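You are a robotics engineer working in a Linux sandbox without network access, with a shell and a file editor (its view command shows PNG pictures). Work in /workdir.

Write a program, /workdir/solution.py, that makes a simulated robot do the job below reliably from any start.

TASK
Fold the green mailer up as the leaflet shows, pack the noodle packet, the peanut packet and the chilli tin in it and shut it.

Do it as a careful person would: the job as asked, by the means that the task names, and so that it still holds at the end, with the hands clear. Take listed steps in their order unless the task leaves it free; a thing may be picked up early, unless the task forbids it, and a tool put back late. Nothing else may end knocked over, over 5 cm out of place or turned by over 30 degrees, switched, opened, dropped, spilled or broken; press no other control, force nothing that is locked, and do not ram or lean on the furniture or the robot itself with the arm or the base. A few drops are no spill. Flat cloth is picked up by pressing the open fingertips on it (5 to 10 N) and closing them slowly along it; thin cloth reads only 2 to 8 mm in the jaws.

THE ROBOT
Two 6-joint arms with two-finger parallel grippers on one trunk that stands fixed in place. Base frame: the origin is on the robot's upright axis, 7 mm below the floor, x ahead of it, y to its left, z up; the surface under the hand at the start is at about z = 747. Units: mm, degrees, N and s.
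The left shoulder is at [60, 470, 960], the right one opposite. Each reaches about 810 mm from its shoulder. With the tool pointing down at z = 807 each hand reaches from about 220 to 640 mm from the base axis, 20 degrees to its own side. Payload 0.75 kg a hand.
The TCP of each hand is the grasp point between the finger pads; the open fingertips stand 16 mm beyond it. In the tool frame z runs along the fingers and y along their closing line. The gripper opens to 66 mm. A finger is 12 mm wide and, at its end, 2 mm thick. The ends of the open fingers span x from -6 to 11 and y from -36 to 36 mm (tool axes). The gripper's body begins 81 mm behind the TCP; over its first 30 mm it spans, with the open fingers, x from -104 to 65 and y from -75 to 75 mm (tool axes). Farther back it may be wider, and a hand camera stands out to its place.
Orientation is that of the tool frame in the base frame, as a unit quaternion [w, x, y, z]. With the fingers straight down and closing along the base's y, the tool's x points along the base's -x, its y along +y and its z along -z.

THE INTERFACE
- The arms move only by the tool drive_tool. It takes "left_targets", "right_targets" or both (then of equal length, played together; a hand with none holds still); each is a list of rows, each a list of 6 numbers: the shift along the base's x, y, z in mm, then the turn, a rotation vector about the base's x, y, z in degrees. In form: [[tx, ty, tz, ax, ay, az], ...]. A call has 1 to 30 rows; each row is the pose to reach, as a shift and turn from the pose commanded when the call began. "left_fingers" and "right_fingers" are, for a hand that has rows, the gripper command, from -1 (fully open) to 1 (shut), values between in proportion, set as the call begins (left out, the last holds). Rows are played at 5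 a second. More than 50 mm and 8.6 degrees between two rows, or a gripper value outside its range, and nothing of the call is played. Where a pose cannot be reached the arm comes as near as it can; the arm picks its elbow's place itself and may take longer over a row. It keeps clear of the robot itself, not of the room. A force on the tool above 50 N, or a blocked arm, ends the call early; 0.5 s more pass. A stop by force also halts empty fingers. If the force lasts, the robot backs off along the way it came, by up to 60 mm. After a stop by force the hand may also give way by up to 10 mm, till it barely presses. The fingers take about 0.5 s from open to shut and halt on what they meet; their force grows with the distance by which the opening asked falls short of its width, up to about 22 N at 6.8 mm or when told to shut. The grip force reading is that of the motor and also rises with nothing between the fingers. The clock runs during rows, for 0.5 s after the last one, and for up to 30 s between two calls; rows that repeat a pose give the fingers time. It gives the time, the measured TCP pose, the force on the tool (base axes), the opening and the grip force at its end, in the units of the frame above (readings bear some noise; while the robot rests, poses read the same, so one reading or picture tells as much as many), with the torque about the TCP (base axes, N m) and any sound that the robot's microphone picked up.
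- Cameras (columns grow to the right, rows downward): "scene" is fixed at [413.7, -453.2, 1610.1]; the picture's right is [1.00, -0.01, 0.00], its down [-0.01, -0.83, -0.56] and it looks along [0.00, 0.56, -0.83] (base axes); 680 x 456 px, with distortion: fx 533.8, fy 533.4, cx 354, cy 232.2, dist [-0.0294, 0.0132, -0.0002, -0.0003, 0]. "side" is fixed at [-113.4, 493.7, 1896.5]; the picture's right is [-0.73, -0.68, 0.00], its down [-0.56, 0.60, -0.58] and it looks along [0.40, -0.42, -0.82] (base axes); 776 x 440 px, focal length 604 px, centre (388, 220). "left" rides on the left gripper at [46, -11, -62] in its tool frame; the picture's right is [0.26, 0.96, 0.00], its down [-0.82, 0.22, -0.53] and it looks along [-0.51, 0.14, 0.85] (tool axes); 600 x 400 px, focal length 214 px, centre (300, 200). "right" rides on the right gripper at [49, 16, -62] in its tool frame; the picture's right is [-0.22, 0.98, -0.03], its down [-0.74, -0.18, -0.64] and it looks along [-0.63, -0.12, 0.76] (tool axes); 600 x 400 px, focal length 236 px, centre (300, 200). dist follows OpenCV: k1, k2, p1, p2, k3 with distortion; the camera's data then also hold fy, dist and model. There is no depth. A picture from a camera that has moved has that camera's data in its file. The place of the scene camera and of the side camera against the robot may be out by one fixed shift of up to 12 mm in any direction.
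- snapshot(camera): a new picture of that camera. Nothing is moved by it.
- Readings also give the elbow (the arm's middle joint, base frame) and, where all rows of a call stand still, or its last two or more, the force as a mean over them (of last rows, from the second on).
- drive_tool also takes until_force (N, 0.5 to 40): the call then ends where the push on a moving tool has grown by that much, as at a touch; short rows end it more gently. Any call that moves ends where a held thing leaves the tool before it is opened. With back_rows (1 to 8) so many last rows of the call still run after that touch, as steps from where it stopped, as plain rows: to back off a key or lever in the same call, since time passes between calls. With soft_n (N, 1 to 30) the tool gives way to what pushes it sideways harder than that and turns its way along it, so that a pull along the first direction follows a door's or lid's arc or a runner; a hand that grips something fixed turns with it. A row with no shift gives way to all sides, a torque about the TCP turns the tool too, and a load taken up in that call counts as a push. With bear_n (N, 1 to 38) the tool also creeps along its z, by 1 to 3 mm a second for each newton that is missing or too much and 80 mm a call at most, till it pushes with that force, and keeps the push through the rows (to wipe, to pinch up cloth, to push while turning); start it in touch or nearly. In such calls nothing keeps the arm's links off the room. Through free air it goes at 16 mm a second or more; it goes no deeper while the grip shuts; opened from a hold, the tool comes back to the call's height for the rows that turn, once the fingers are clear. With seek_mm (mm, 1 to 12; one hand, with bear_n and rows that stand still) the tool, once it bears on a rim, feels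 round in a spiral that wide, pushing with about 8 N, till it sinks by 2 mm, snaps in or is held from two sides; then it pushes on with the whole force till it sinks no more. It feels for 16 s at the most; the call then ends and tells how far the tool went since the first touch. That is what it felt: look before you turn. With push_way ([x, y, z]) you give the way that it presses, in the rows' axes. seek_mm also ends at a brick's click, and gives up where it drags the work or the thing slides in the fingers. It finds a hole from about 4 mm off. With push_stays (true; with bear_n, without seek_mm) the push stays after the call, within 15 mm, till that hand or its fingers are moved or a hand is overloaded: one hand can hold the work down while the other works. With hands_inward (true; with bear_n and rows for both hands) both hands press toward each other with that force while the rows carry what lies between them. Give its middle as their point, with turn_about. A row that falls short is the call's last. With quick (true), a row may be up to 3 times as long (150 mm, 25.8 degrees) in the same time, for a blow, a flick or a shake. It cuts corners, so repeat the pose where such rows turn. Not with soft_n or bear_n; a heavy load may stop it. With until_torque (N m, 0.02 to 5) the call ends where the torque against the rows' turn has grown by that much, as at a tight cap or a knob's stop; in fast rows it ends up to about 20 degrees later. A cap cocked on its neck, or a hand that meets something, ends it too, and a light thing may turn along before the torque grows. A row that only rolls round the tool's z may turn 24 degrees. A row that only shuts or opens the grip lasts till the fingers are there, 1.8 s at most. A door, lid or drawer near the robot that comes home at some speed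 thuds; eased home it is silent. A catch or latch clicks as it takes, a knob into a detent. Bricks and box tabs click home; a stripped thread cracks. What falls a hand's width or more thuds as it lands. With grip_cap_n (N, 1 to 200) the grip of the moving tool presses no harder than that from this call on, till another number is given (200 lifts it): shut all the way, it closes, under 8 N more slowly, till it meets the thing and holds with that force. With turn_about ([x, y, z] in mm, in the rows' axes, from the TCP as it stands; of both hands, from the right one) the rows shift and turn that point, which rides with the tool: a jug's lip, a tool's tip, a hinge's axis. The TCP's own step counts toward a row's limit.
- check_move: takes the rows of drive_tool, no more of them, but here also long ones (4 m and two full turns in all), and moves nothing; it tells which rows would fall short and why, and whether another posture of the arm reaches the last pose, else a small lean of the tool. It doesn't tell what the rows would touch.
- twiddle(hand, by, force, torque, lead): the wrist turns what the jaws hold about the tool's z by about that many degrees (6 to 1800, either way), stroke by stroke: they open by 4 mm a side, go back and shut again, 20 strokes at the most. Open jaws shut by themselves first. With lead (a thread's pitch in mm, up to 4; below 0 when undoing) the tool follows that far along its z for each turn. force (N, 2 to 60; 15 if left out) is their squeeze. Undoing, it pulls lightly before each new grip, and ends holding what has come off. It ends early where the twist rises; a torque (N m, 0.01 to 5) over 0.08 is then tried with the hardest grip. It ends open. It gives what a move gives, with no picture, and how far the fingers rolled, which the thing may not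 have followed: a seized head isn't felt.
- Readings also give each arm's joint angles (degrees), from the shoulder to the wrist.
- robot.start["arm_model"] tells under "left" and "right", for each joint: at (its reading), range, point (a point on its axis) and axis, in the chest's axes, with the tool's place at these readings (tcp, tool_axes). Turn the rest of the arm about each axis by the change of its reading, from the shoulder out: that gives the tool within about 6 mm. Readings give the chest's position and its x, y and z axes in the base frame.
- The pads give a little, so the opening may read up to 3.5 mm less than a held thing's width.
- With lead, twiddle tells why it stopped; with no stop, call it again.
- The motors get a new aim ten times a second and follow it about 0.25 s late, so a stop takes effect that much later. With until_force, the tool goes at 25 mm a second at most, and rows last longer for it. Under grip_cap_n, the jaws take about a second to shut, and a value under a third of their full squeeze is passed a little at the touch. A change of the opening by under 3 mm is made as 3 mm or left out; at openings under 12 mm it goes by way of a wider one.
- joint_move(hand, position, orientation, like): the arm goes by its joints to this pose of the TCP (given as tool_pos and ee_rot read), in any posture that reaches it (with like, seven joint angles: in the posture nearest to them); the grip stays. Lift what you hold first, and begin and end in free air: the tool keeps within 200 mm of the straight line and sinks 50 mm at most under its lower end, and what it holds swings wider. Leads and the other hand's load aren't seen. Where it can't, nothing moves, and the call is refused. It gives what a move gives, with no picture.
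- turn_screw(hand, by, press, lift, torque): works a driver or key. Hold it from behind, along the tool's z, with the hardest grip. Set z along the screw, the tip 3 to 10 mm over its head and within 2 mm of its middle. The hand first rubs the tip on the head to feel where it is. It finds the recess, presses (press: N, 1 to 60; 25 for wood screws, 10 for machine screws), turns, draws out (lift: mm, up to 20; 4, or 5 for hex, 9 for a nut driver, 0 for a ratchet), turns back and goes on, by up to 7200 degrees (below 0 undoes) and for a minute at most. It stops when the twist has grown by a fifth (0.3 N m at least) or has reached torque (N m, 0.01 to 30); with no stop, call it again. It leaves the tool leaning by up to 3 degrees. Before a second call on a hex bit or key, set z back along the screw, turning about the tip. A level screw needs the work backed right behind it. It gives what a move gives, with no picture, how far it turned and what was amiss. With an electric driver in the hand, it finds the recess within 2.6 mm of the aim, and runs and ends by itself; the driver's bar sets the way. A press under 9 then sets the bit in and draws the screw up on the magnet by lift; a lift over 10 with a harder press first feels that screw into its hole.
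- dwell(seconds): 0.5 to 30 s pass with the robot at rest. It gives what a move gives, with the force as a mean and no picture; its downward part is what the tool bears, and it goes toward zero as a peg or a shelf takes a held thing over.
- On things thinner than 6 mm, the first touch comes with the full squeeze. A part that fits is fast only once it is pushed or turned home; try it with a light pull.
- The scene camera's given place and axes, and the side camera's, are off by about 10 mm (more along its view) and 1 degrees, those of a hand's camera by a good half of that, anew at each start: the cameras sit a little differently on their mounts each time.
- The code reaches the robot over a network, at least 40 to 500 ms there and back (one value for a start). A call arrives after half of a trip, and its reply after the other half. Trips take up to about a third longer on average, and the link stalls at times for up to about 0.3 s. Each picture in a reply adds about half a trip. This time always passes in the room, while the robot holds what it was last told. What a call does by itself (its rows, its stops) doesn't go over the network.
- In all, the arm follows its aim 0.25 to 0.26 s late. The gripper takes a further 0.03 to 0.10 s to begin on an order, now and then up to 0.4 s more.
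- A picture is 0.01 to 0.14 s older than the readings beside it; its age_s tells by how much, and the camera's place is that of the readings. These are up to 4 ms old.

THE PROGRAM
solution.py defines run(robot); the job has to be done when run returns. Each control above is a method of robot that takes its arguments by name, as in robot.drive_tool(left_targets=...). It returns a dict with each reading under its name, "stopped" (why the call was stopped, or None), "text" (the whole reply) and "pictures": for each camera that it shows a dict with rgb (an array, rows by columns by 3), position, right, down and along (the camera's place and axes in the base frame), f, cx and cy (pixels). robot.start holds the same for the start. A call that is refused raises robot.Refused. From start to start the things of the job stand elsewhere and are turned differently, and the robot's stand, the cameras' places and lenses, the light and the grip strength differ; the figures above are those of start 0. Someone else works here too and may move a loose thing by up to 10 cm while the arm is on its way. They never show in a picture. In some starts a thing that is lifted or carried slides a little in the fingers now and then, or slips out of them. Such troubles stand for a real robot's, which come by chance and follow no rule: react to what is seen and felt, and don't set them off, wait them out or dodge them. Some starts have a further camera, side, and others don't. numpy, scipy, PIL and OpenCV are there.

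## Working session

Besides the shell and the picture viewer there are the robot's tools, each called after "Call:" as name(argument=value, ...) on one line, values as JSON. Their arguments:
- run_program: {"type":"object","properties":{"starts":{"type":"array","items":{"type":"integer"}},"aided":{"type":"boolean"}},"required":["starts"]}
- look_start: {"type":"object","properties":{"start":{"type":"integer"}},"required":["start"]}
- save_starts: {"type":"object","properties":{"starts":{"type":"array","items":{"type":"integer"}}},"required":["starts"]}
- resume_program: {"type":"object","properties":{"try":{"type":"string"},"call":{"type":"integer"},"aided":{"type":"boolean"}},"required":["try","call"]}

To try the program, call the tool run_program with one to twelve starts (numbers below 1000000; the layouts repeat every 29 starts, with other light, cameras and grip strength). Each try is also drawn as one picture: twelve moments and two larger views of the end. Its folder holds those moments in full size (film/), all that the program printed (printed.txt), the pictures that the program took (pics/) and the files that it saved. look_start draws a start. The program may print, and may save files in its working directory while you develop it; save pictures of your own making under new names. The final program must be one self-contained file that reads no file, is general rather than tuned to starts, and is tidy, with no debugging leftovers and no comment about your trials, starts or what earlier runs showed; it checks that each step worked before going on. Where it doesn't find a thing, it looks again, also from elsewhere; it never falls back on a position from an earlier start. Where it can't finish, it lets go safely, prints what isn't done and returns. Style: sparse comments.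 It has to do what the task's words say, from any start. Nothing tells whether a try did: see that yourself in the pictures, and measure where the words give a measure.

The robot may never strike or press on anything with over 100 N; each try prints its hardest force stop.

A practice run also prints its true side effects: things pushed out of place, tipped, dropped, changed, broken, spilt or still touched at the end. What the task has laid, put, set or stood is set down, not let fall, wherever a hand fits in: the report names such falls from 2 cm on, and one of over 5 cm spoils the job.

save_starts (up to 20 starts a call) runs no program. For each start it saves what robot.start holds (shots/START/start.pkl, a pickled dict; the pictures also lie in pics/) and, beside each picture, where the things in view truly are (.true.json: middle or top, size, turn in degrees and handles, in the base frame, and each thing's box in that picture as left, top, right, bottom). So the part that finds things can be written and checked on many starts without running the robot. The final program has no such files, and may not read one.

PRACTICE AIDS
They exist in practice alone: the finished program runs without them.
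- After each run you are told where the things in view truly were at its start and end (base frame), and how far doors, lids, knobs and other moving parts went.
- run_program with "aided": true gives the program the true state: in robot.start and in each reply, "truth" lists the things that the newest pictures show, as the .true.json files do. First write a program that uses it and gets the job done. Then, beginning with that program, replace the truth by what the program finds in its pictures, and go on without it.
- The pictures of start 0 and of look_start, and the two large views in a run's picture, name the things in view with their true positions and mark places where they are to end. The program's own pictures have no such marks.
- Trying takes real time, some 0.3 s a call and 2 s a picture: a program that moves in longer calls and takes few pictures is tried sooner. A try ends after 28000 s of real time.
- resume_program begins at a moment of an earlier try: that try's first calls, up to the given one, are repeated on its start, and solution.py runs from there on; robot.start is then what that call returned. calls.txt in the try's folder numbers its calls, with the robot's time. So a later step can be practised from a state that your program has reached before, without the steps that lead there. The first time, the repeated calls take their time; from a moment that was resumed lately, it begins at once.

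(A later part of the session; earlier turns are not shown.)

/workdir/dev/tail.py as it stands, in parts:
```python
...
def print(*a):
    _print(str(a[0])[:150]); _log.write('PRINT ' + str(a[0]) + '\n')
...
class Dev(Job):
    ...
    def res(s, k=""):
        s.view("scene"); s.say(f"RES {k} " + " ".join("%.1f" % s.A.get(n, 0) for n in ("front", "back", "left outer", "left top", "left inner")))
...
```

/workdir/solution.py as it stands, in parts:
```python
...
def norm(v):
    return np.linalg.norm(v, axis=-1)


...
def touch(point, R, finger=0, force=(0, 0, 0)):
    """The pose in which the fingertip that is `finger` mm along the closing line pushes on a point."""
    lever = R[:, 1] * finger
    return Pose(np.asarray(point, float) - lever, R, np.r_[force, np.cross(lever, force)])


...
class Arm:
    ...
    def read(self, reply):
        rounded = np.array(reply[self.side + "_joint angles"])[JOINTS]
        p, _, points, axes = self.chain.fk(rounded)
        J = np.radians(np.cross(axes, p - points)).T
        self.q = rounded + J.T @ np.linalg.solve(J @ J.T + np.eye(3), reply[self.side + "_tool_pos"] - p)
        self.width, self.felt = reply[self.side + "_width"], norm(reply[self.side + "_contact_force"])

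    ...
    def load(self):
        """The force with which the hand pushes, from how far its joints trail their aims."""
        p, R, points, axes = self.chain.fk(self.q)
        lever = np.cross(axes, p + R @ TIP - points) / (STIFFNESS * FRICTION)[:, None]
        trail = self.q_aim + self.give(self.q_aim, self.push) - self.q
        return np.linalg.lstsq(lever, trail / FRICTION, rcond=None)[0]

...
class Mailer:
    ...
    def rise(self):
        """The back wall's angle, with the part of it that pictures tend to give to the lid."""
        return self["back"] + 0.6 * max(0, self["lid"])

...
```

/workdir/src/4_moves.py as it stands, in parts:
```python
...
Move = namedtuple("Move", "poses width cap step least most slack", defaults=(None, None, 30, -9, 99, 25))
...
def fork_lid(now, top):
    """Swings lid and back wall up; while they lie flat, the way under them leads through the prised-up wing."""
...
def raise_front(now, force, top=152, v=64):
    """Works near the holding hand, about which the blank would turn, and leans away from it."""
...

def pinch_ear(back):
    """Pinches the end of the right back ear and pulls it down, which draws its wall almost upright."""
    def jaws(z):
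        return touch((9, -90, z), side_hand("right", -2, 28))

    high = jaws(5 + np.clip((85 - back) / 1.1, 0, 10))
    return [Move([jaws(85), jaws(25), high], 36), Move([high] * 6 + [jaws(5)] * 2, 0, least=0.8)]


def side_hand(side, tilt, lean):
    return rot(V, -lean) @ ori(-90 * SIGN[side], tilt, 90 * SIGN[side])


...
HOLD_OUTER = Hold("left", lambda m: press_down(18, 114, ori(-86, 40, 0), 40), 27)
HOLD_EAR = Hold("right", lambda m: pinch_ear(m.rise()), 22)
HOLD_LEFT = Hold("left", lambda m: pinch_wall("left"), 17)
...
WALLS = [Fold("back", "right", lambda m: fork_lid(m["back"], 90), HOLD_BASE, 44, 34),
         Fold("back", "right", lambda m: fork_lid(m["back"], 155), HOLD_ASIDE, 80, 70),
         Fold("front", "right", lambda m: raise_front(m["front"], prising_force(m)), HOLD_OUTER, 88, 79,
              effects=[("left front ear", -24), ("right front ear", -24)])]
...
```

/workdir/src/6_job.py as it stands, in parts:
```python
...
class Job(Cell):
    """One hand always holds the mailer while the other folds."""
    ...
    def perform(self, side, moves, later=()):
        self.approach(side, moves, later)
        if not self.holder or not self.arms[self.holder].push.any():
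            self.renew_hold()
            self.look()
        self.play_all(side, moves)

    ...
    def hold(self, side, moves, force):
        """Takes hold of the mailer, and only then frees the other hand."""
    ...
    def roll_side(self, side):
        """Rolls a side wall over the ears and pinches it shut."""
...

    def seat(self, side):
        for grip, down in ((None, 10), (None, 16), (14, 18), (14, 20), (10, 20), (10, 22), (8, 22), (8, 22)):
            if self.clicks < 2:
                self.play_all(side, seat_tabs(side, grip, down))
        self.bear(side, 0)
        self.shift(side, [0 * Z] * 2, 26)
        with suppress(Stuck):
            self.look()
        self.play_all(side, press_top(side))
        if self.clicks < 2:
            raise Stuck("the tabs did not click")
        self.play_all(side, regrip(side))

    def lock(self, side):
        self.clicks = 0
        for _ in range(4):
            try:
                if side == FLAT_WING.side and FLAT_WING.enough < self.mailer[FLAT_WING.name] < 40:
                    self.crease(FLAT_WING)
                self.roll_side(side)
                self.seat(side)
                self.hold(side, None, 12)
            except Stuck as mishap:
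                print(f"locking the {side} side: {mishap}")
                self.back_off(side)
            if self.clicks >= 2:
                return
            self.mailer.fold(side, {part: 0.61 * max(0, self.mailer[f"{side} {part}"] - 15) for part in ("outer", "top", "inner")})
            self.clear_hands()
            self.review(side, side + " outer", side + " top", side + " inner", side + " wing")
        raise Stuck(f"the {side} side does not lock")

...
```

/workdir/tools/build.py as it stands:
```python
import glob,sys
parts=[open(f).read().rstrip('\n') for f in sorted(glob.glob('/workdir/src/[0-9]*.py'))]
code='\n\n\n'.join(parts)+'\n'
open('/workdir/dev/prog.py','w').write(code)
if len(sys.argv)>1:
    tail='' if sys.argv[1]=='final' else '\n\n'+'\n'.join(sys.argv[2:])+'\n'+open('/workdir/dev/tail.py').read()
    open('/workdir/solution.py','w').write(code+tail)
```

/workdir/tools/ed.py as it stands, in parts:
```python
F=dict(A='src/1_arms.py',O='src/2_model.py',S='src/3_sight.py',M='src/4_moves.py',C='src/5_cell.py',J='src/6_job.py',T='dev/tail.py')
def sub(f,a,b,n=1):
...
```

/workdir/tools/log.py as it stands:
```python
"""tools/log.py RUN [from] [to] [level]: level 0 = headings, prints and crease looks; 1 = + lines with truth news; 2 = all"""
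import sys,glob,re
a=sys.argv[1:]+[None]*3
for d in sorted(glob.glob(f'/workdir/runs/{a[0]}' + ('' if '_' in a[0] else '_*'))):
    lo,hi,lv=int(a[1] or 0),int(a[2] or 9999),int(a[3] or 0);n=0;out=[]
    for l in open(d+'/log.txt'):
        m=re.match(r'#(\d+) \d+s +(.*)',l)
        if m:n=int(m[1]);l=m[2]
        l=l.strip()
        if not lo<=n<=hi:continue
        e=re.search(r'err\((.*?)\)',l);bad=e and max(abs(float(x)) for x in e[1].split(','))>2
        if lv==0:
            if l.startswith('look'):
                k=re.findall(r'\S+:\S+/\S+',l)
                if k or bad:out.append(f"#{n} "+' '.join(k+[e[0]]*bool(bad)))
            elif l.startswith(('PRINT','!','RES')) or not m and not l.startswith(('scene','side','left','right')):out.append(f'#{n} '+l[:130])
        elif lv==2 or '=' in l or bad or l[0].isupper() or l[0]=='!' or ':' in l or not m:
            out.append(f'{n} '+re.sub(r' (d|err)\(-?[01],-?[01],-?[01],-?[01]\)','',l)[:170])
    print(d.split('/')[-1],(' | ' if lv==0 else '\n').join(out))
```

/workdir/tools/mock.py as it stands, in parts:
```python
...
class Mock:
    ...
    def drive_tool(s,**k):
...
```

```bash
cd /workdir && cmp solution.py keep/final_b.py; sed -n 1,62p src/2_model.py; grep -n -A8 -E "^def (ori|touch)" src/*.py | cut -d- -f3- ; grep -n -A3 "def rise" src/2_model.py; grep -n -E "^(TIP|FINGER|PALM)" -A1 src/1_arms.py
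```

```text
# ---------------------------------------------------------------- the mailer and the room

CARD = 3.2
HALF_U, HALF_V, WALL, LID = 56.5, 93.3, 63.0, 109.2
PLATFORM_X, PLATFORM_Z = 183, 839
LEAFLET_LEAN = 28
TABLE, BOARD, THICK, CLUTTER = 741, 8.5, 17.5, 30
Panel = namedtuple("Panel", "parent pivot way outline")


def dieline():
    """Each panel with a point on its crease, the way it lies from there and its outline on the flat blank."""
    def across(half):
        return half + [(u, -v) for u, v in half[::-1]]

    panels = {
        "base": (None, 0, U, across([(-56.5, 93.3), (56.5, 93.3)])),
        "front": ("base", 56.5, -U, across([(-56.5, 90.5), (-119.4, 90.5), (-119.4, 11), (-111.6, 8), (-108.6, 2)])),
        "back": ("base", 56.5, U, across([(56.5, 90.5), (119.5, 90.5)])),
        "lid": ("back", 119.5, U, across([(119.5, 83), (229.7, 83)])),
        "tuck": ("lid", 228.7, U, across([(228.7, 77.4), (266, 77.4), (276.5, 74.2), (283, 67.7), (286.3, 58)])),
    }
    ear = [(59.5, 90), (58, 138), (61, 142.1), (101.3, 142.4), (115.9, 117), (117.4, 90)]
    wing = [(122, 82), (124, 93), (132.2, 106.8), (146.6, 121.3), (168.3, 136.1), (203.8, 136.1), (223, 82)]
    for side, s in SIGN.items():
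        for name, parent, crease, outline in (
                ("outer", "base", 93.3, [(-58, 93.3), (-58, 157), (58, 157), (58, 93.3)]),
                ("top", side + " outer", 156.3, [(-53.6, 156.3), (-53.6, 163.2), (53.6, 163.2), (53.6, 156.3)]),
                ("inner", side + " top", 163.2, [(-53.6, 163.2), (-50.7, 224.6), (50.7, 224.6), (53.6, 163.2)]),
                ("front ear", "front", 90, [(-u, v) for u, v in ear]),
                ("back ear", "back", 90, ear),
                ("wing", "lid", 82, wing)):
            panels[f"{side} {name}"] = (parent, crease, s * V, [(u, s * v) for u, v in outline])
    return {name: Panel(parent, crease * way, way, np.c_[outline, np.zeros(len(outline))])
            for name, (parent, crease, way, outline) in panels.items()}


PANELS = dieline()
STATE = ["x", "y", "z", "yaw"] + list(PANELS)[1:]


def lineage(name):
    return [name] + lineage(PANELS[name].parent) if name else STATE[:4]


def edge_samples():
    """Points along the panels' edges: the panel's number, the place, the edge's direction and its outward normal."""
    rows = []
    for i, panel in enumerate(PANELS.values()):
        ends = np.roll(panel.outline, -1, 0)
        up = unit(np.cross(panel.outline, ends).sum(0))
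        for a, b in zip(panel.outline, ends):
            n = max(1, int(norm(b - a) / 5))
            rows += [np.r_[i, a + (b - a) * (k + 0.5) / n, unit(b - a), np.cross(unit(b - a), up)] for k in range(n)]
    rows = np.array(rows)
    return rows[:, 0].astype(int), rows[:, 1:4], rows[:, 4:7], rows[:, 7:]


def face_samples():
    rows = []
    for i, panel in enumerate(PANELS.values()):
        outline = panel.outline[:, :2].astype(np.float32)
src/1_arms.py:68:def ori(azimuth, tilt, roll):
    """Fingers tilted from straight down toward an azimuth; at roll 0 they close on a level line."""
    return rot(Z, azimuth) @ rot(Y, -tilt) @ rot(Z, roll) @ np.diag([-1.0, 1, -1])


src/1_arms.py:73:def touch(point, R, finger=0, force=(0, 0, 0)):
    """The pose in which the fingertip that is `finger` mm along the closing line pushes on a point."""
    lever = R[:, 1] * finger
    return Pose(np.asarray(point, float) - lever, R, np.r_[force, np.cross(lever, force)])


def between(a, b, step, turn):
    w = logm(b.R @ a.R.T)
    n = int(max(1, np.ceil(norm(b.p - a.p) / step), np.ceil(norm(w) / turn)))
100:    def rise(self):
101-        """The back wall's angle, with the part of it that pictures tend to give to the lid."""
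102-        return self["back"] + 0.6 * max(0, self["lid"])
103-
89:TIP = np.array([3.5, 0.0, 15.5])
90-STIFFNESS = np.radians([70e3, 175e3, 240e3, 60e3, 135e3, 14e3])
--
95:FINGER = np.array([(3.5, 1, 11, 5), (3.5, 2, 1, 8), (-2, 5, -12, 9), (9, 5, -12, 9), (-6, 10, -28, 12),
96-                   (13, 10, -28, 12), (-9, 15, -46, 16), (16, 15, -46, 16), (-7, 20, -65, 18), (14, 20, -65, 18)])
97:PALM = np.array([(x, y, -88, 19) for x in (-9, 22) for y in range(-60, 61, 30)]
98-                + [(-92, 0, -108, 24), (-92, 0, -130, 24), (-70, 0, -108, 24), (-50, 0, -128, 26)]
```

```bash
cd /workdir && cp -r src keep/src_b && python3 - <<'E'
def sub(f,a,b):
    s=open(f).read(); assert s.count(a)==1,(f,a,s.count(a)); open(f,'w').write(s.replace(a,b))
sub('src/4_moves.py','''def pinch_ear(back):
    """Pinches the end of the right back ear and pulls it down, which draws its wall almost upright."""
    def jaws(z):
        return touch((9, -90, z), side_hand("right", -2, 28))

    high = jaws(5 + np.clip((85 - back) / 1.1, 0, 10))
    return [Move([jaws(85), jaws(25), high], 36), Move([high] * 6 + [jaws(5)] * 2, 0, least=0.8)]
''','''def pinch_ear(end, pull):
    """Pinches the tip of a right ear and pulls it down, which draws its wall toward upright."""
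    def jaws(z):
        return touch((9 * end, -90, z), side_hand("right", -2, 21 + 7 * end))

    high = jaws(5 + pull)
    return [Move([jaws(85), jaws(25), high], 36), Move([high] * 6 + [jaws(5)] * 2, 0, least=0.8)]
''')
sub('src/4_moves.py','pinch_ear(m.rise())','pinch_ear(1, np.clip((85 - m.rise()) / 1.1, 0, 10))')
sub('src/6_job.py','''    def seat(self, side):
''','''    def square_walls(self):
        """Draws the long walls upright while the left side is pinched; if they lean, their ears prop its top up."""
        for wall, end in (("front", -1), ("back", 1)):
            self.hold("left", None, 8)
            self.perform("right", pinch_ear(end, 9))
            self.holder, self.mailer[wall] = None, 88
            self.hold("right", None, HOLD_EAR.force)

    def seat(self, side):
''')
sub('src/6_job.py','''        self.clicks = 0
        for _ in range(4):
''','''        self.clicks = 0
        for attempt in range(4):
''')
sub('src/6_job.py','''                self.roll_side(side)
''','''                self.roll_side(side)
                if attempt and side == "left":
                    self.square_walls()
''')
E
P=$(python3 -c "import json;print(json.load(open('runs/182_start221/pics/000_scene.json'))['position'])"); echo $P
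cat > dev/opts.txt <<E
LAST=5
KEEP=0
_init=Job.__init__
def _low(s,robot):
    _init(s,robot)
    if norm(np.array(robot.start['pictures']['scene']['position'])-$P)>0.5:
        raise_front.__defaults__=(139,64)
        WALLS[2]=WALLS[2]._replace(enough=70,expected=80)
        WALLS[1]=WALLS[1]._replace(moves=lambda m: fork_lid(m['back'],143))
Job.__init__=_low
_sq=Job.square_walls
def _square(s):
    s.res('before'); _sq(s); s.res('after')
Job.square_walls=_square
E
python3 tools/build.py "$(cat dev/opts.txt)" && python3 -m py_compile solution.py; grep -n "pinch_ear" src/*.py tools/*.py
```

```text
[433.3, -694.8, 1435.7]
src/4_moves.py:159:def pinch_ear(end, pull):
src/4_moves.py:344:HOLD_EAR = Hold("right", lambda m: pinch_ear(1, np.clip((85 - m.rise()) / 1.1, 0, 10)), 22)
src/6_job.py:419:            self.perform("right", pinch_ear(end, 9))
```

Call:
run_program(starts=[221,105,132,158,37,186], aided=true)

```text
start 221: the program ran to its end; ended at 683 s after 387 calls; force stops 5, the hardest at 54 N; side effects: goods board was pushed out of place; picture: runs/185_start221/film.png
truly, at the start (base frame, mm): green mailer middle [239.0, -179.0, 737.0], turned -102.0 degrees; noodle packet middle [289.0, 149.0, 753.0], turned 81.0 degrees; green mailer inside top [243.0, -180.0, 739.0], turned -102.0 degrees; peanut packet middle [394.0, 153.0, 752.0], turned -53.0 degrees; chilli tin middle [460.0, 112.0, 753.0], turned 160.0 degrees; small goods board middle [385.0, 134.0, 740.0], turned -99.0 degrees; green mailer left inner wall middle [278.0, 11.0, 737.0], turned to 0.0 degrees (shut 90.0, open 0.0); green mailer left wall top middle [271.0, -22.0, 737.0], turned to 0.0 degrees (shut 90.0, open 0.0); green mailer back wall middle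 [325.0, -197.0, 737.0], turned to -0.0 degrees (shut 90.0, open 0.0); green mailer lid middle [410.0, -214.0, 737.0], turned to -0.0 degrees (shut 90.0, open 0.0); green mailer left outer wall middle [264.0, -56.0, 737.0], turned to -0.0 degrees (shut 90.0, open 0.0); green mailer left back ear middle [347.0, -84.0, 737.0], turned to 0.0 degrees (shut 90.0, open 0.0); green mailer right lid wing middle [389.0, -317.0, 737.0], turned to 0.0 degrees (shut 90.0, open 0.0); green mailer left lid wing middle [431.0, -111.0, 737.0], turned to 0.0 degrees (shut 90.0, open 0.0); green mailer right back ear middle [300.0, -309.0, 737.0], turned to 0.0 degrees (shut 90.0, open 0.0); green mailer tuck flap middle [491.0, -231.0, 737.0], turned to -0.0 degrees (shut 90.0, open 0.0)
truly, at the end (base frame, mm): green mailer middle [350.0, -99.0, 738.0], turned -101.0 degrees; noodle packet middle [307.0, 231.0, 753.0], turned 71.0 degrees; green mailer inside top [354.0, -100.0, 739.0], turned -101.0 degrees; peanut packet middle [410.0, 217.0, 752.0], turned -63.0 degrees; chilli tin middle [469.0, 164.0, 753.0], turned 149.0 degrees; green mailer right inner wall middle [312.0, -289.0, 738.0], turned to 0.0 degrees (shut 90.0, open 0.0); napkin middle [494.0, 338.0, 752.0], its own corners [[530.0, 377.0, 755.0], [579.0, 246.0, 745.0], [443.0, 290.0, 737.0], [404.0, 432.0, 737.0]], 25% lying open; green mailer right wall top middle [319.0, -256.0, 738.0], turned to 0.0 degrees (shut 90.0, open 0.0); green mailer right back ear middle [410.0, -228.0, 751.0], turned to -0.0 degrees (shut 90.0, open 0.0); green mailer right outer wall middle [326.0, -221.0, 738.0], turned to 0.0 degrees (shut 90.0, open 0.0); green mailer right lid wing middle [495.0, -231.0, 779.0], turned to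 -34.0 degrees (shut 90.0, open 0.0); small goods board middle [399.0, 201.0, 740.0], turned -109.0 degrees; green mailer right front ear middle [243.0, -195.0, 738.0], turned to 0.2 degrees (shut 90.0, open 0.0); mailer leaflet middle [649.0, -258.0, 869.0], turned -105.0 degrees; green mailer lid middle [509.0, -130.0, 791.0], turned to 1.3 degrees (shut 90.0, open 0.0); green mailer back wall middle [434.0, -115.0, 752.0], turned to 26.2 degrees (shut 90.0, open 0.0)
truly, parts that move: green mailer left inner wall turns from 90 (shut) to 0 (open) degrees: 0 at the start, -0.1 to 0 on the way, -0.1 at the end; green mailer left wall top turns from 90 (shut) to 0 (open) degrees: 0 at the start, 0 to 1.3 on the way, 1.3 at the end; green mailer back wall turns from 90 (shut) to 0 (open) degrees: -0 at the start, -0.7 to 63.3 on the way, 26.2 at the end; green mailer lid turns from 90 (shut) to 0 (open) degrees: -0 at the start, -0.8 to 4.2 on the way, 1.3 at the end; green mailer left outer wall turns from 90 (shut) to 0 (open) degrees: -0 at the start, -0.1 to 1.4 on the way, -0 at the end; green mailer left back ear turns from 90 (shut) to 0 (open) degrees: 0 at the start, 0 to 1 on the way, 0.8 at the end; green mailer right lid wing turns from 90 (shut) to 0 (open) degrees: 0 at the start, -64.6 to 36.1 on the way, -34 at the end; green mailer left lid wing turns from 90 (shut) to 0 (open) degrees: 0 at the start, 0 to 0.6 on the way, 0.2 at the end
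folding the back: row 22 (row 22: the arm would meet the robot's body; short by 7.0 mm and 4.0 degrees)
folding the back: row 21 (row 21: the arm would meet the robot's body; short by 8.0 mm and 5.0 degrees)
folding the back: row 22 (row 22: the arm would meet the robot's body; short by 13.0 mm and 7.0 degrees)
folding the back: row 23 (row 23: the arm would meet the robot's body; short by 5.0 mm and 2.0 degrees)
folding the back: row 30 (row 30: the arm would meet the robot's body; short by 10.0 mm and 5.0 degrees)
STUCK step 1: the back does not stay folded
marks 0:0 1:48 sim 683 real 1165

start 105: the program ran to its end; ended at 1120 s after 658 calls; force stops 1, the hardest at 50 N; side effects: none; picture: runs/185_start105/film.png
truly, at the start (base frame, mm): green mailer middle [239.0, -179.0, 737.0], turned -102.0 degrees; noodle packet middle [289.0, 149.0, 753.0], turned 81.0 degrees; peanut packet middle [394.0, 153.0, 752.0], turned -53.0 degrees; chilli tin middle [460.0, 112.0, 753.0], turned 160.0 degrees; small goods board middle [385.0, 134.0, 740.0], turned -99.0 degrees; green mailer lid middle [410.0, -214.0, 737.0], turned to -0.0 degrees (shut 90.0, open 0.0); green mailer tuck flap middle [491.0, -231.0, 737.0], turned to -0.0 degrees (shut 90.0, open 0.0); green mailer right lid wing middle [389.0, -317.0, 737.0], turned to 0.0 degrees (shut 90.0, open 0.0); green mailer back wall middle [325.0, -197.0, 737.0], turned to -0.0 degrees (shut 90.0, open 0.0); mailer leaflet middle [649.0, -258.0, 869.0], turned -105.0 degrees; green mailer right back ear middle [300.0, -309.0, 737.0], turned to 0.0 degrees (shut 90.0, open 0.0); green mailer left lid wing middle [431.0, -111.0, 737.0], turned to 0.0 degrees (shut 90.0, open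 0.0); napkin middle [495.0, 338.0, 752.0], its own corners [[530.0, 377.0, 755.0], [580.0, 249.0, 745.0], [435.0, 285.0, 737.0], [408.0, 431.0, 737.0]], 25% lying open; green mailer left inner wall middle [278.0, 11.0, 737.0], turned to 0.0 degrees (shut 90.0, open 0.0); green mailer left back ear middle [347.0, -84.0, 737.0], turned to 0.0 degrees (shut 90.0, open 0.0); green mailer left wall top middle [271.0, -22.0, 737.0], turned to 0.0 degrees (shut 90.0, open 0.0)
truly, at the end (base frame, mm): napkin middle [495.0, 338.0, 752.0], its own corners [[530.0, 377.0, 755.0], [580.0, 249.0, 745.0], [435.0, 285.0, 737.0], [408.0, 431.0, 737.0]], 25% lying open; green mailer right wall top middle [352.0, -146.0, 800.0], turned to 92.4 degrees (shut 90.0, open 0.0); green mailer right outer wall middle [352.0, -149.0, 769.0], turned to 89.6 degrees (shut 90.0, open 0.0); green mailer right inner wall middle [353.0, -142.0, 769.0], turned to 87.0 degrees (shut 90.0, open 0.0); green mailer right lid wing middle [355.0, -136.0, 775.0], turned to 94.9 degrees (shut 90.0, open 0.0); mailer leaflet middle [649.0, -258.0, 869.0], turned -105.0 degrees; small goods board middle [385.0, 134.0, 740.0], turned -99.0 degrees; green mailer lid middle [369.0, -57.0, 798.0], turned to 91.4 degrees (shut 90.0, open 0.0); green mailer back wall middle [424.0, -67.0, 769.0], turned to 91.0 degrees (shut 90.0, open 0.0); green mailer left wall top middle [385.0, 32.0, 801.0], turned to 80.4 degrees (shut 90.0, open 0.0); green mailer tuck flap middle [316.0, -47.0, 768.0], turned to 88.2 degrees (shut 90.0, open 0.0); green mailer front wall middle [313.0, -47.0, 769.0], turned to 89.4 degrees (shut 90.0, open 0.0)
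truly, parts that move: green mailer lid turns from 90 (shut) to 0 (open) degrees: -0 at the start, -5.9 to 91.4 on the way, 91.4 at the end; green mailer tuck flap turns from 90 (shut) to 0 (open) degrees: -0 at the start, -0 to 118.5 on the way, 88.2 at the end; green mailer right lid wing turns from 90 (shut) to 0 (open) degrees: 0 at the start, -14.3 to 172 on the way, 94.9 at the end; green mailer back wall turns from 90 (shut) to 0 (open) degrees: -0 at the start, -0.1 to 91.2 on the way, 91 at the end; green mailer right back ear turns from 90 (shut) to 0 (open) degrees: 0 at the start, -27 to 172 on the way, 89.5 at the end; green mailer left lid wing turns from 90 (shut) to 0 (open) degrees: 0 at the start, 0 to 172 on the way, 94.9 at the end; green mailer left inner wall turns from 90 (shut) to 0 (open) degrees: 0 at the start, 0 to 111.4 on the way, 98.8 at the end; green mailer left back ear turns from 90 (shut) to 0 (open) degrees: 0 at the start, -27 to 172 on the way, 89.8 at the end
locking the left side: stopped in row 7 (left hand): the force on the tool passed its limit at 50 N (the readings are from after the stop); the comman
marks 0:0 1:48 2:140 3:181 4:353 5:400 6:476 7:555 8:622 9:653 sim 1120 real 2209

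start 132: the program ran to its end; ended at 1025 s after 626 calls; force stops 1, the hardest at 50 N; side effects: none; picture: runs/185_start132/film.png
truly, at the start (base frame, mm): green mailer middle [333.0, -230.0, 742.0], turned -73.0 degrees; noodle packet middle [334.0, 107.0, 757.0], turned 95.0 degrees; green mailer inside top [337.0, -229.0, 743.0], turned -73.0 degrees; peanut packet middle [406.0, 78.0, 757.0], turned 6.0 degrees; chilli tin middle [491.0, 107.0, 757.0], turned 69.0 degrees; small goods board middle [415.0, 99.0, 745.0], turned -99.0 degrees; green mailer right back ear middle [449.0, -315.0, 742.0], turned to 0.0 degrees (shut 90.0, open 0.0); green mailer right lid wing middle [531.0, -280.0, 742.0], turned to 0.0 degrees (shut 90.0, open 0.0); green mailer right outer wall middle [369.0, -350.0, 742.0], turned to -0.0 degrees (shut 90.0, open 0.0); green mailer right wall top middle [380.0, -383.0, 742.0], turned to 0.0 degrees (shut 90.0, open 0.0); green mailer left inner wall middle [276.0, -45.0, 742.0], turned to 0.0 degrees (shut 90.0, open 0.0); green mailer right inner wall middle [390.0, -416.0, 742.0], turned to 0.0 degrees (shut 90.0, open 0.0); green mailer back wall middle [417.0, -205.0, 742.0], turned to -0.0 degrees (shut 90.0, open 0.0); green mailer left wall top middle [286.0, -77.0, 742.0], turned to 0.0 degrees (shut 90.0, open 0.0); green mailer left back ear middle [382.0, -95.0, 742.0], turned to 0.0 degrees (shut 90.0, open 0.0); green mailer lid middle [500.0, -179.0, 742.0], turned to -0.0 degrees (shut 90.0, open 0.0)
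truly, at the end (base frame, mm): green mailer middle [363.0, -89.0, 742.0], turned -100.0 degrees; noodle packet middle [366.0, -99.0, 769.0], turned 81.0 degrees; green mailer inside top [367.0, -90.0, 743.0], turned -100.0 degrees; peanut packet middle [373.0, -64.0, 752.0], turned -9.0 degrees; green mailer right wall top middle [347.0, -178.0, 805.0], turned to 84.9 degrees (shut 90.0, open 0.0); green mailer right outer wall middle [347.0, -181.0, 774.0], turned to 89.6 degrees (shut 90.0, open 0.0); green mailer right inner wall middle [348.0, -174.0, 775.0], turned to 94.5 degrees (shut 90.0, open 0.0); green mailer right lid wing middle [350.0, -168.0, 779.0], turned to 95.0 degrees (shut 90.0, open 0.0); napkin middle [588.0, 261.0, 756.0], its own corners [[625.0, 299.0, 759.0], [670.0, 168.0, 749.0], [527.0, 211.0, 741.0], [506.0, 358.0, 741.0]], 25% lying open; green mailer lid middle [363.0, -89.0, 803.0], turned to 91.3 degrees (shut 90.0, open 0.0); green mailer back wall middle [418.0, -99.0, 774.0], turned to 91.1 degrees (shut 90.0, open 0.0); green mailer tuck flap middle [310.0, -80.0, 772.0], turned to 88.2 degrees (shut 90.0, open 0.0); green mailer front wall middle [307.0, -80.0, 773.0], turned to 89.3 degrees (shut 90.0, open 0.0); small goods board middle [415.0, 99.0, 745.0], turned -99.0 degrees
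truly, parts that move: green mailer right back ear turns from 90 (shut) to 0 (open) degrees: 0 at the start, -19.3 to 172 on the way, 89.6 at the end; green mailer right lid wing turns from 90 (shut) to 0 (open) degrees: 0 at the start, -7.8 to 172 on the way, 95 at the end; green mailer right outer wall turns from 90 (shut) to 0 (open) degrees: -0 at the start, -0.1 to 90.5 on the way, 89.6 at the end; green mailer right wall top turns from 90 (shut) to 0 (open) degrees: 0 at the start, 0 to 99.4 on the way, 84.9 at the end; green mailer left inner wall turns from 90 (shut) to 0 (open) degrees: 0 at the start, 0 to 109.6 on the way, 88.7 at the end; green mailer right inner wall turns from 90 (shut) to 0 (open) degrees: 0 at the start, 0 to 108.3 on the way, 94.5 at the end; green mailer back wall turns from 90 (shut) to 0 (open) degrees: -0 at the start, -0.1 to 91.2 on the way, 91.1 at the end; green mailer left wall top turns from 90 (shut) to 0 (open) degrees: 0 at the start, 0 to 95.3 on the way, 90.7 at the end
folding the back: stopped in row 17 (left hand): the force on the tool passed its limit at 50 N (the readings are from after the stop); the commanded 
marks 0:0 1:49 2:162 3:192 4:320 5:371 6:446 7:525 8:589 9:620 sim 1025 real 1995

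start 158: the program ran to its end; ended at 1175 s after 684 calls; force stops 1, the hardest at 50 N; side effects: none; picture: runs/185_start158/film.png
truly, at the start (base frame, mm): green mailer middle [422.0, -213.0, 745.0], turned -123.0 degrees; noodle packet middle [393.0, 122.0, 761.0], turned 150.0 degrees; green mailer inside top [425.0, -215.0, 747.0], turned -123.0 degrees; peanut packet middle [482.0, 99.0, 761.0], turned 68.0 degrees; chilli tin middle [546.0, 89.0, 760.0], turned 112.0 degrees; small goods board middle [474.0, 115.0, 748.0], turned -97.0 degrees; green mailer left front ear middle [411.0, -69.0, 745.0], turned to -0.0 degrees (shut 90.0, open 0.0); green mailer left inner wall middle [527.0, -50.0, 745.0], turned to 0.0 degrees (shut 90.0, open 0.0); green mailer left wall top middle [509.0, -79.0, 745.0], turned to 0.0 degrees (shut 90.0, open 0.0); green mailer front wall middle [348.0, -165.0, 745.0], turned to 0.0 degrees (shut 90.0, open 0.0); green mailer left outer wall middle [490.0, -108.0, 745.0], turned to -0.0 degrees (shut 90.0, open 0.0); green mailer right front ear middle [286.0, -262.0, 745.0], turned to -0.0 degrees (shut 90.0, open 0.0); green mailer right outer wall middle [354.0, -318.0, 745.0], turned to -0.0 degrees (shut 90.0, open 0.0); green mailer right wall top middle [335.0, -347.0, 745.0], turned to 0.0 degrees (shut 90.0, open 0.0); green mailer back wall middle [496.0, -261.0, 745.0], turned to -0.0 degrees (shut 90.0, open 0.0); green mailer right inner wall middle [316.0, -376.0, 745.0], turned to 0.0 degrees (shut 90.0, open 0.0)
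truly, at the end (base frame, mm): green mailer middle [372.0, -59.0, 745.0], turned -98.0 degrees; noodle packet middle [379.0, -65.0, 774.0], turned -100.0 degrees; green mailer inside top [376.0, -60.0, 747.0], turned -98.0 degrees; peanut packet middle [384.0, -32.0, 756.0], turned 172.0 degrees; green mailer right wall top middle [359.0, -148.0, 809.0], turned to 88.0 degrees (shut 90.0, open 0.0); green mailer right outer wall middle [359.0, -152.0, 777.0], turned to 89.6 degrees (shut 90.0, open 0.0); green mailer right inner wall middle [360.0, -145.0, 778.0], turned to 91.4 degrees (shut 90.0, open 0.0); green mailer right lid wing middle [362.0, -138.0, 783.0], turned to 94.9 degrees (shut 90.0, open 0.0); napkin middle [642.0, 290.0, 760.0], its own corners [[677.0, 329.0, 763.0], [727.0, 201.0, 753.0], [583.0, 237.0, 745.0], [555.0, 384.0, 745.0]], 25% lying open; green mailer lid middle [373.0, -59.0, 806.0], turned to 91.3 degrees (shut 90.0, open 0.0); small goods board middle [474.0, 115.0, 748.0], turned -97.0 degrees; green mailer back wall middle [428.0, -67.0, 777.0], turned to 91.2 degrees (shut 90.0, open 0.0); green mailer tuck flap middle [319.0, -51.0, 776.0], turned to 88.3 degrees (shut 90.0, open 0.0); green mailer front wall middle [316.0, -51.0, 777.0], turned to 89.2 degrees (shut 90.0, open 0.0); green mailer left wall top middle [386.0, 30.0, 809.0], turned to 87.5 degrees (shut 90.0, open 0.0)
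truly, parts that move: green mailer left front ear turns from 90 (shut) to 0 (open) degrees: -0 at the start, -51.9 to 172 on the way, 89.9 at the end; green mailer left inner wall turns from 90 (shut) to 0 (open) degrees: 0 at the start, 0 to 107 on the way, 91.8 at the end; green mailer left wall top turns from 90 (shut) to 0 (open) degrees: 0 at the start, 0 to 98.4 on the way, 87.5 at the end; green mailer front wall turns from 90 (shut) to 0 (open) degrees: 0 at the start, 0 to 155 on the way, 89.2 at the end; green mailer left outer wall turns from 90 (shut) to 0 (open) degrees: -0 at the start, -0.1 to 90.6 on the way, 89.6 at the end; green mailer right front ear turns from 90 (shut) to 0 (open) degrees: -0 at the start, -51.9 to 172 on the way, 89.5 at the end; green mailer right outer wall turns from 90 (shut) to 0 (open) degrees: -0 at the start, -0.1 to 90.5 on the way, 89.6 at the end; green mailer right wall top turns from 90 (shut) to 0 (open) degrees: 0 at the start, 0 to 99.2 on the way, 88 at the end
folding the front: the fingers lost their hold
folding the front: the right hand was held off its way
folding the front: the fingers lost their hold
marks 0:0 1:44 2:162 3:241 4:381 5:432 6:497 7:578 8:644 9:677 sim 1174 real 2269

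start 37: the program ran to its end; ended at 1462 s after 813 calls; force stops 1, the hardest at 50 N; side effects: none; picture: runs/185_start37/film.png
truly, at the start (base frame, mm): green mailer middle [435.0, -279.0, 747.0], turned -98.0 degrees; noodle packet middle [402.0, 5.0, 764.0], turned -175.0 degrees; green mailer inside top [439.0, -279.0, 749.0], turned -98.0 degrees; peanut packet middle [404.0, 108.0, 763.0], turned -27.0 degrees; chilli tin middle [361.0, 186.0, 763.0], turned -172.0 degrees; green mailer front wall middle [348.0, -266.0, 747.0], turned to 0.0 degrees (shut 90.0, open 0.0); green mailer left front ear middle [366.0, -152.0, 747.0], turned to -0.0 degrees (shut 90.0, open 0.0); green mailer left outer wall middle [453.0, -155.0, 747.0], turned to -0.0 degrees (shut 90.0, open 0.0); green mailer right front ear middle [333.0, -380.0, 747.0], turned to -0.0 degrees (shut 90.0, open 0.0); green mailer left wall top middle [458.0, -120.0, 747.0], turned to 0.0 degrees (shut 90.0, open 0.0); green mailer right outer wall middle [417.0, -402.0, 747.0], turned to -0.0 degrees (shut 90.0, open 0.0); green mailer back wall middle [522.0, -291.0, 747.0], turned to -0.0 degrees (shut 90.0, open 0.0); green mailer left inner wall middle [463.0, -86.0, 747.0], turned to 0.0 degrees (shut 90.0, open 0.0); green mailer left back ear middle [537.0, -177.0, 747.0], turned to 0.0 degrees (shut 90.0, open 0.0); green mailer right wall top middle [412.0, -437.0, 747.0], turned to 0.0 degrees (shut 90.0, open 0.0); green mailer right back ear middle [504.0, -405.0, 747.0], turned to 0.0 degrees (shut 90.0, open 0.0)
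truly, at the end (base frame, mm): green mailer middle [403.0, -137.0, 747.0], turned -95.0 degrees; noodle packet middle [412.0, -147.0, 777.0], turned 91.0 degrees; peanut packet middle [411.0, -113.0, 758.0], turned -3.0 degrees; chilli tin middle [413.0, -179.0, 758.0], turned -173.0 degrees; green mailer right wall top middle [395.0, -227.0, 811.0], turned to 84.7 degrees (shut 90.0, open 0.0); green mailer right outer wall middle [395.0, -231.0, 779.0], turned to 89.6 degrees (shut 90.0, open 0.0); green mailer right inner wall middle [396.0, -224.0, 780.0], turned to 95.2 degrees (shut 90.0, open 0.0); green mailer right lid wing middle [397.0, -217.0, 785.0], turned to 94.9 degrees (shut 90.0, open 0.0); green mailer lid middle [403.0, -137.0, 808.0], turned to 91.5 degrees (shut 90.0, open 0.0); green mailer front wall middle [346.0, -133.0, 779.0], turned to 89.5 degrees (shut 90.0, open 0.0); green mailer tuck flap middle [349.0, -133.0, 778.0], turned to 88.1 degrees (shut 90.0, open 0.0); green mailer back wall middle [458.0, -142.0, 779.0], turned to 90.9 degrees (shut 90.0, open 0.0); small goods board middle [375.0, 114.0, 750.0], turned 5.0 degrees; napkin middle [618.0, 263.0, 759.0], its own corners [[651.0, 308.0, 764.0], [716.0, 185.0, 754.0], [575.0, 144.0, 746.0], [522.0, 347.0, 746.0]], 28% lying open; green mailer left wall top middle [410.0, -48.0, 811.0], turned to 85.3 degrees (shut 90.0, open 0.0); green mailer left lid wing middle [410.0, -58.0, 785.0], turned to 94.8 degrees (shut 90.0, open 0.0)
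truly, parts that move: green mailer front wall turns from 90 (shut) to 0 (open) degrees: 0 at the start, 0 to 144.9 on the way, 89.5 at the end; green mailer left front ear turns from 90 (shut) to 0 (open) degrees: -0 at the start, -29.3 to 172 on the way, 90 at the end; green mailer left outer wall turns from 90 (shut) to 0 (open) degrees: -0 at the start, -0.2 to 90.5 on the way, 89.6 at the end; green mailer right front ear turns from 90 (shut) to 0 (open) degrees: -0 at the start, -17.3 to 172 on the way, 89.5 at the end; green mailer left wall top turns from 90 (shut) to 0 (open) degrees: 0 at the start, 0 to 88.4 on the way, 85.3 at the end; green mailer right outer wall turns from 90 (shut) to 0 (open) degrees: -0 at the start, -0 to 90.5 on the way, 89.6 at the end; green mailer back wall turns from 90 (shut) to 0 (open) degrees: -0 at the start, -0.2 to 91.2 on the way, 90.9 at the end; green mailer left inner wall turns from 90 (shut) to 0 (open) degrees: 0 at the start, 0 to 122.3 on the way, 94.1 at the end
folding the front: the right hand was held off its way
folding the front: stopped in row 20 (left hand): the force on the tool passed its limit at 50 N (the readings are from after the stop); the commanded
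marks 0:0 1:49 2:211 3:288 4:492 5:534 6:613 7:685 8:753 9:809 sim 1462 real 2781

start 186: the program ran to its end; ended at 1090 s after 622 calls; force stops 0; side effects: none; picture: runs/185_start186/film.png
truly, at the start (base frame, mm): green mailer middle [331.0, -129.0, 747.0], turned -90.0 degrees; noodle packet middle [297.0, 224.0, 764.0], turned 72.0 degrees; green mailer inside top [335.0, -129.0, 749.0], turned -90.0 degrees; peanut packet middle [385.0, 182.0, 763.0], turned -5.0 degrees; chilli tin middle [452.0, 210.0, 763.0], turned -78.0 degrees; green mailer left outer wall middle [330.0, -4.0, 747.0], turned to -0.0 degrees (shut 90.0, open 0.0); green mailer back wall middle [419.0, -128.0, 747.0], turned to -0.0 degrees (shut 90.0, open 0.0); green mailer left back ear middle [417.0, -13.0, 747.0], turned to 0.0 degrees (shut 90.0, open 0.0); green mailer front wall middle [243.0, -129.0, 747.0], turned to 0.0 degrees (shut 90.0, open 0.0); green mailer left wall top middle [330.0, 31.0, 747.0], turned to 0.0 degrees (shut 90.0, open 0.0); green mailer left front ear middle [244.0, -14.0, 747.0], turned to -0.0 degrees (shut 90.0, open 0.0); green mailer left inner wall middle [330.0, 66.0, 747.0], turned to 0.0 degrees (shut 90.0, open 0.0); green mailer right outer wall middle [331.0, -254.0, 747.0], turned to -0.0 degrees (shut 90.0, open 0.0); green mailer lid middle [505.0, -128.0, 747.0], turned to -0.0 degrees (shut 90.0, open 0.0); green mailer left lid wing middle [505.0, -23.0, 747.0], turned to 0.0 degrees (shut 90.0, open 0.0); green mailer right back ear middle [418.0, -243.0, 747.0], turned to 0.0 degrees (shut 90.0, open 0.0)
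truly, at the end (base frame, mm): green mailer middle [360.0, -67.0, 747.0], turned -101.0 degrees; noodle packet middle [365.0, -70.0, 775.0], turned 79.0 degrees; green mailer inside top [364.0, -68.0, 749.0], turned -101.0 degrees; peanut packet middle [371.0, -42.0, 757.0], turned -11.0 degrees; chilli tin middle [359.0, -106.0, 757.0], turned -87.0 degrees; napkin middle [536.0, 434.0, 762.0], its own corners [[567.0, 478.0, 765.0], [632.0, 356.0, 755.0], [484.0, 375.0, 747.0], [439.0, 517.0, 747.0]], 25% lying open; small goods board middle [379.0, 206.0, 750.0], turned -99.0 degrees; green mailer right wall top middle [343.0, -155.0, 811.0], turned to 85.9 degrees (shut 90.0, open 0.0); green mailer right inner wall middle [344.0, -152.0, 780.0], turned to 93.7 degrees (shut 90.0, open 0.0); green mailer right lid wing middle [346.0, -145.0, 785.0], turned to 95.5 degrees (shut 90.0, open 0.0); green mailer lid middle [361.0, -67.0, 808.0], turned to 91.4 degrees (shut 90.0, open 0.0); green mailer tuck flap middle [307.0, -57.0, 778.0], turned to 88.2 degrees (shut 90.0, open 0.0); green mailer front wall middle [304.0, -56.0, 779.0], turned to 89.4 degrees (shut 90.0, open 0.0)
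truly, parts that move: green mailer left outer wall turns from 90 (shut) to 0 (open) degrees: -0 at the start, -0.1 to 90.5 on the way, 89.6 at the end; green mailer back wall turns from 90 (shut) to 0 (open) degrees: -0 at the start, -0.1 to 91.2 on the way, 91 at the end; green mailer left back ear turns from 90 (shut) to 0 (open) degrees: 0 at the start, -20.5 to 172 on the way, 89.6 at the end; green mailer front wall turns from 90 (shut) to 0 (open) degrees: 0 at the start, 0 to 155.8 on the way, 89.4 at the end; green mailer left wall top turns from 90 (shut) to 0 (open) degrees: 0 at the start, 0 to 87.4 on the way, 86.3 at the end; green mailer left front ear turns from 90 (shut) to 0 (open) degrees: -0 at the start, -53.8 to 172 on the way, 89.6 at the end; green mailer left inner wall turns from 90 (shut) to 0 (open) degrees: 0 at the start, 0 to 119.4 on the way, 93.1 at the end; green mailer right outer wall turns from 90 (shut) to 0 (open) degrees: -0 at the start, -0 to 90.5 on the way, 89.6 at the end
folding the front: the fingers lost their hold
packing the chilli tin: the fingers lost their hold
marks 0:0 1:50 2:118 3:195 4:300 5:360 6:429 7:518 8:586 9:617 sim 1090 real 2038
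```

```bash
cd /workdir && cp keep/final_b.py solution.py; for d in runs/185_*; do echo $d; grep -E "RES|PRINT|click|Trace" $d/log.txt | cut -c1-110; done
```

```text
runs/185_start105
#397 688s ! click, click stopped in row 7 (left hand): the force on the tool passed its limit at 50 N (the rea
PRINT locking the left side: stopped in row 7 (left hand): the force on the tool passed its limit at 50 N (the
#459 800s ! click, click  M=349,-124,737,-14,0 Rinner=101 Rtop=80
PRINT marks 0:0 1:48 2:140 3:181 4:353 5:400 6:476 7:555 8:622 9:653 sim 1120 real 2209
runs/185_start132
PRINT folding the back: stopped in row 17 (left hand): the force on the tool passed its limit at 50 N (the rea
#355 586s ! click, click  Linner=100 Ltop=80
#431 717s ! click, click  M=356,-128,742,-13,0 Rtop=81 Rinner=100
PRINT marks 0:0 1:49 2:162 3:192 4:320 5:371 6:446 7:525 8:589 9:620 sim 1025 real 1995
runs/185_start158
PRINT folding the front: the fingers lost their hold
PRINT folding the front: the right hand was held off its way
PRINT folding the front: the fingers lost their hold
#417 734s ! click, click  Ltop=80
#482 834s ! click, click  M=390,-94,745,5,0 Rtop=80
PRINT marks 0:0 1:44 2:162 3:241 4:381 5:432 6:497 7:578 8:644 9:677 sim 1174 real 2269
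runs/185_start186
PRINT folding the front: the fingers lost their hold
#345 606s ! click, click  Linner=96
#414 732s ! click, click  Rtop=84 Rinner=96
PRINT packing the chilli tin: the fingers lost their hold
PRINT marks 0:0 1:50 2:118 3:195 4:300 5:360 6:429 7:518 8:586 9:617 sim 1090 real 2038
runs/185_start221
PRINT folding the back: row 22 (row 22: the arm would meet the robot's body; short by 7.0 mm and 4.0 degrees)
PRINT folding the back: row 21 (row 21: the arm would meet the robot's body; short by 8.0 mm and 5.0 degrees)
PRINT folding the back: row 22 (row 22: the arm would meet the robot's body; short by 13.0 mm and 7.0 degrees)
PRINT folding the back: row 23 (row 23: the arm would meet the robot's body; short by 5.0 mm and 2.0 degrees)
PRINT folding the back: row 30 (row 30: the arm would meet the robot's body; short by 10.0 mm and 5.0 degrees)
PRINT STUCK step 1: the back does not stay folded
PRINT marks 0:0 1:48 sim 683 real 1165
runs/185_start37
PRINT folding the front: the right hand was held off its way
PRINT folding the front: stopped in row 20 (left hand): the force on the tool passed its limit at 50 N (the re
#519 949s ! click, click  Ltop=88 Linner=93
#598 1087s ! click, click  Rtop=85 Rinner=96
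PRINT marks 0:0 1:49 2:211 3:288 4:492 5:534 6:613 7:685 8:753 9:809 sim 1462 real 2781
```

```bash
cd /workdir; cmp solution.py keep/final_b.py; grep -A4 CAL runs/185_start221/log.txt | cut -c1-150; python3 tools/log.py 185_start221 100 235 2 | grep -v " go[0-9]" | cut -c1-135 | head -75
```

```text
#48 66s CAL bias 2.1 0.5 0.2 0.6
   scene -5.3 -8.2 -2.8 -0.3 -0.9 -0.1
   right 1.6 0.3 -0.5 -3.3 -0.6 0.7 6.0 -3.4 -0.4 -0.0 -0.0 -0.1
   left 0.3 0.0 -0.2 -1.3 0.1 -2.7 3.3 9.7 0.4 0.1 -0.5 -0.3
   side -0.6 -2.1 -13.1 0.4 -0.0 -0.7
103 r(189,-100,15) e(2,1,0) L(-3,-3,-1) w2 M=273,-166,738,-15,0
106 look (275,-166,737,-15) d(4,2,0,-1)
109 l(-18,68,9) e(1,-2,3) L(3,-3,-2) w60
110 l(-19,69,6) e(-1,1,-3) L(0,0,-17) w60
111 l(-19,67,6) e(-1,-2,-0) L(-3,5,-30) w60 F39
112 r(187,-101,16) e(0,0,1) L(0,0,1) w2
113 r(188,-181,78) e(0,0,1) L(1,0,-1) w28 Rwing=23
115 look (276,-165,737,-15)
119 r(159,-134,38) e(0,0,0) L(1,1,-4) w66
120 r(150,-64,32) e(2,-5,-2) L(1,4,-3) w66 back=4 Rwing=28
122 r(27,-69,84) e(-1,-1,-1) L(-3,1,-2) w66 M=250,-149,737,-29,0 back=60 lid=4 Rwing=23
123 r(108,-156,72) e(0,0,-1) L(-1,0,-4) w66 back=28 lid=1
129 look (254,-149,737,-27) d(-22,17,0,-13) back:31/28
129 PLACE (357,-172,737,-13)
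130 l(-6,53,7) e(0,-2,1) L(8,-7,-9) w60
131 l(-11,64,33) e(1,0,-0) L(3,-3,-1) w60
135 look (254,-148,737,-27)
136 l(-17,69,7) e(2,-1,2) L(-3,3,3) w60
137 l(-18,69,6) e(0,0,-1) L(-1,1,-16) w60
138 l(-19,68,6) e(-1,-1,-0) L(1,-1,-31) w60 F37
141 look (254,-148,737,-27)
147 r(130,-56,61) e(0,1,3) L(0,0,-4) w66
148 ? right hand out of reach, approached as far as the arm can: row 22 (row 22: the arm would meet the robot's body; short by 7.0 mm a
148 r(36,-69,87) e(0,0,0) L(0,0,0) w66
148 PRINT folding the back: row 22 (row 22: the arm would meet the robot's body; short by 7.0 mm and 4.0 degrees)
149 !  stopped in row 3 (left hand): the force on the tool passed its limit at 50 N (the readings are from after the stop); the command
149 r(36,-68,87) e(0,0,0) L(0,0,0) w66
150 l(-10,71,6) e(-1,0,-0) L(1,-1,-19) w60
151 l(-10,71,6) e(0,0,-1) L(1,-1,-26) w60 F32 M=229,-130,737,-39,0 Rwing=30
156 look (276,-86,737,-31) d(22,62,0,-3) back:34/35
156 CREASE back
156 PLACE (298,-180,737,-1)
162 r(142,-72,63) e(0,-2,2) L(0,2,-1) w60 M=275,-84,737,-29,0 back=18 lid=1 tuck=5 noodle=306,223,753,68,0
163 r(140,-71,61) e(-2,-1,0) L(1,2,-1) w39 back=23
164 r(139,-72,60) e(-1,-2,-2) L(0,0,1) w13 back=26
165 l(-4,1,7) e(1,0,1) L(3,-2,-1) w60
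166 l(-11,14,29) e(-4,1,-4) L(-1,1,3) w60
168 look (276,-84,737,-28) d(1,3,0,2)
168 PLACE (298,-183,737,-5)
169 r(137,-81,62) e(1,0,2) L(0,0,0) w0
170 r(142,-95,82) e(2,1,1) L(1,2,-1) w0
174 look (276,-83,737,-28)
175 l(-20,146,7) e(0,0,1) L(-1,1,-2) w63
176 l(-20,146,6) e(0,0,-1) L(-3,2,-12) w63
177 l(-20,146,5) e(0,0,-0) L(-2,1,-27) w63 F37
179 look (276,-83,737,-29)
187 r(147,-65,51) e(12,-9,-1) L(-1,11,-7) w66 M=281,-85,737,-26,0 back=21 Rwing=-56 noodle=307,225,753,68,0 peanut=409,204,752,-66,0 ch
188 ? right hand out of reach, approached as far as the arm can: row 21 (row 21: the arm would meet the robot's body; short by 8.0 mm a
188 r(19,-68,80) e(0,0,0) L(0,0,0) w65
188 PRINT folding the back: row 21 (row 21: the arm would meet the robot's body; short by 8.0 mm and 5.0 degrees)
189 !  stopped in row 3 (left hand): the force on the tool passed its limit at 53 N (the readings are from after the stop); the command
189 r(20,-68,80) e(0,0,0) L(0,0,0) w66
190 l(-17,148,5) e(0,0,-0) L(-2,1,-14) w63
191 l(-17,148,5) e(0,0,-0) L(-1,1,-23) w63 F34
195 look (286,-86,737,-26) d(10,-3,0,3) back:25/26
195 PLACE (298,-183,737,-5)
196 l(-18,147,7) e(2,0,1) L(0,0,-1) w63
197 l(-19,159,32) e(0,1,-3) L(-3,1,1) w63
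201 look (287,-87,737,-26)
202 l(-20,146,6) e(0,0,1) L(-2,1,0) w63
203 l(-19,146,6) e(1,0,-1) L(0,0,-16) w63
204 l(-18,146,5) e(0,0,-0) L(1,-1,-31) w63 F39 M=285,-88,738,-26,0
207 look (287,-87,737,-26)
210 r(146,-63,51) e(11,-7,-1) L(-6,-2,5) w66 M=294,-89,738,-24,0 back=22 Rwing=-64
211 ? right hand out of reach, approached as far as the arm can: row 22 (row 22: the arm would meet the robot's body; short by 13.0 mm 
211 r(6,-68,73) e(0,0,0) L(0,0,0) w66
211 PRINT folding the back: row 22 (row 22: the arm would meet the robot's body; short by 13.0 mm and 7.0 degrees)
212 !  stopped in row 3 (left hand): the force on the tool passed its limit at 54 N (the readings are from after the stop); the command
212 r(5,-70,74) e(0,0,0) L(0,0,0) w66
213 l(-16,149,6) e(1,0,-0) L(-5,3,-13) w63
214 l(-15,149,6) e(0,0,-0) L(-2,1,-21) w63 F35
219 look (298,-90,737,-23) d(11,-3,0,3) back:25/26
219 PLACE (304,-184,737,-5)
220 l(-19,147,6) e(0,0,1) L(-1,1,0) w63
221 l(-21,158,31) e(-1,0,-3) L(-6,4,7) w63
```

```bash
cd /workdir && sed -n 146,151p runs/185_start221/calls.txt; cat > solution.py <<'E'
def run(robot):
    keys = ("left_tool_pos", "left_contact_force", "right_tool_pos")
    print([l[:260] for l in robot.start["text"].split("\n") if "reach" in l or "command" in l])
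    print([robot.start[k] for k in keys])
    r = robot.drive_tool(left_targets=[[0] * 6] * 4, right_targets=[[0] * 6] * 4)
    print([r[k] for k in keys])
E
```

```text
146 235.6 s joint_move
147 237.4 s drive_tool
148 242.5 s drive_tool
149 243.6 s drive_tool
150 245.1 s drive_tool
151 246.6 s drive_tool
```

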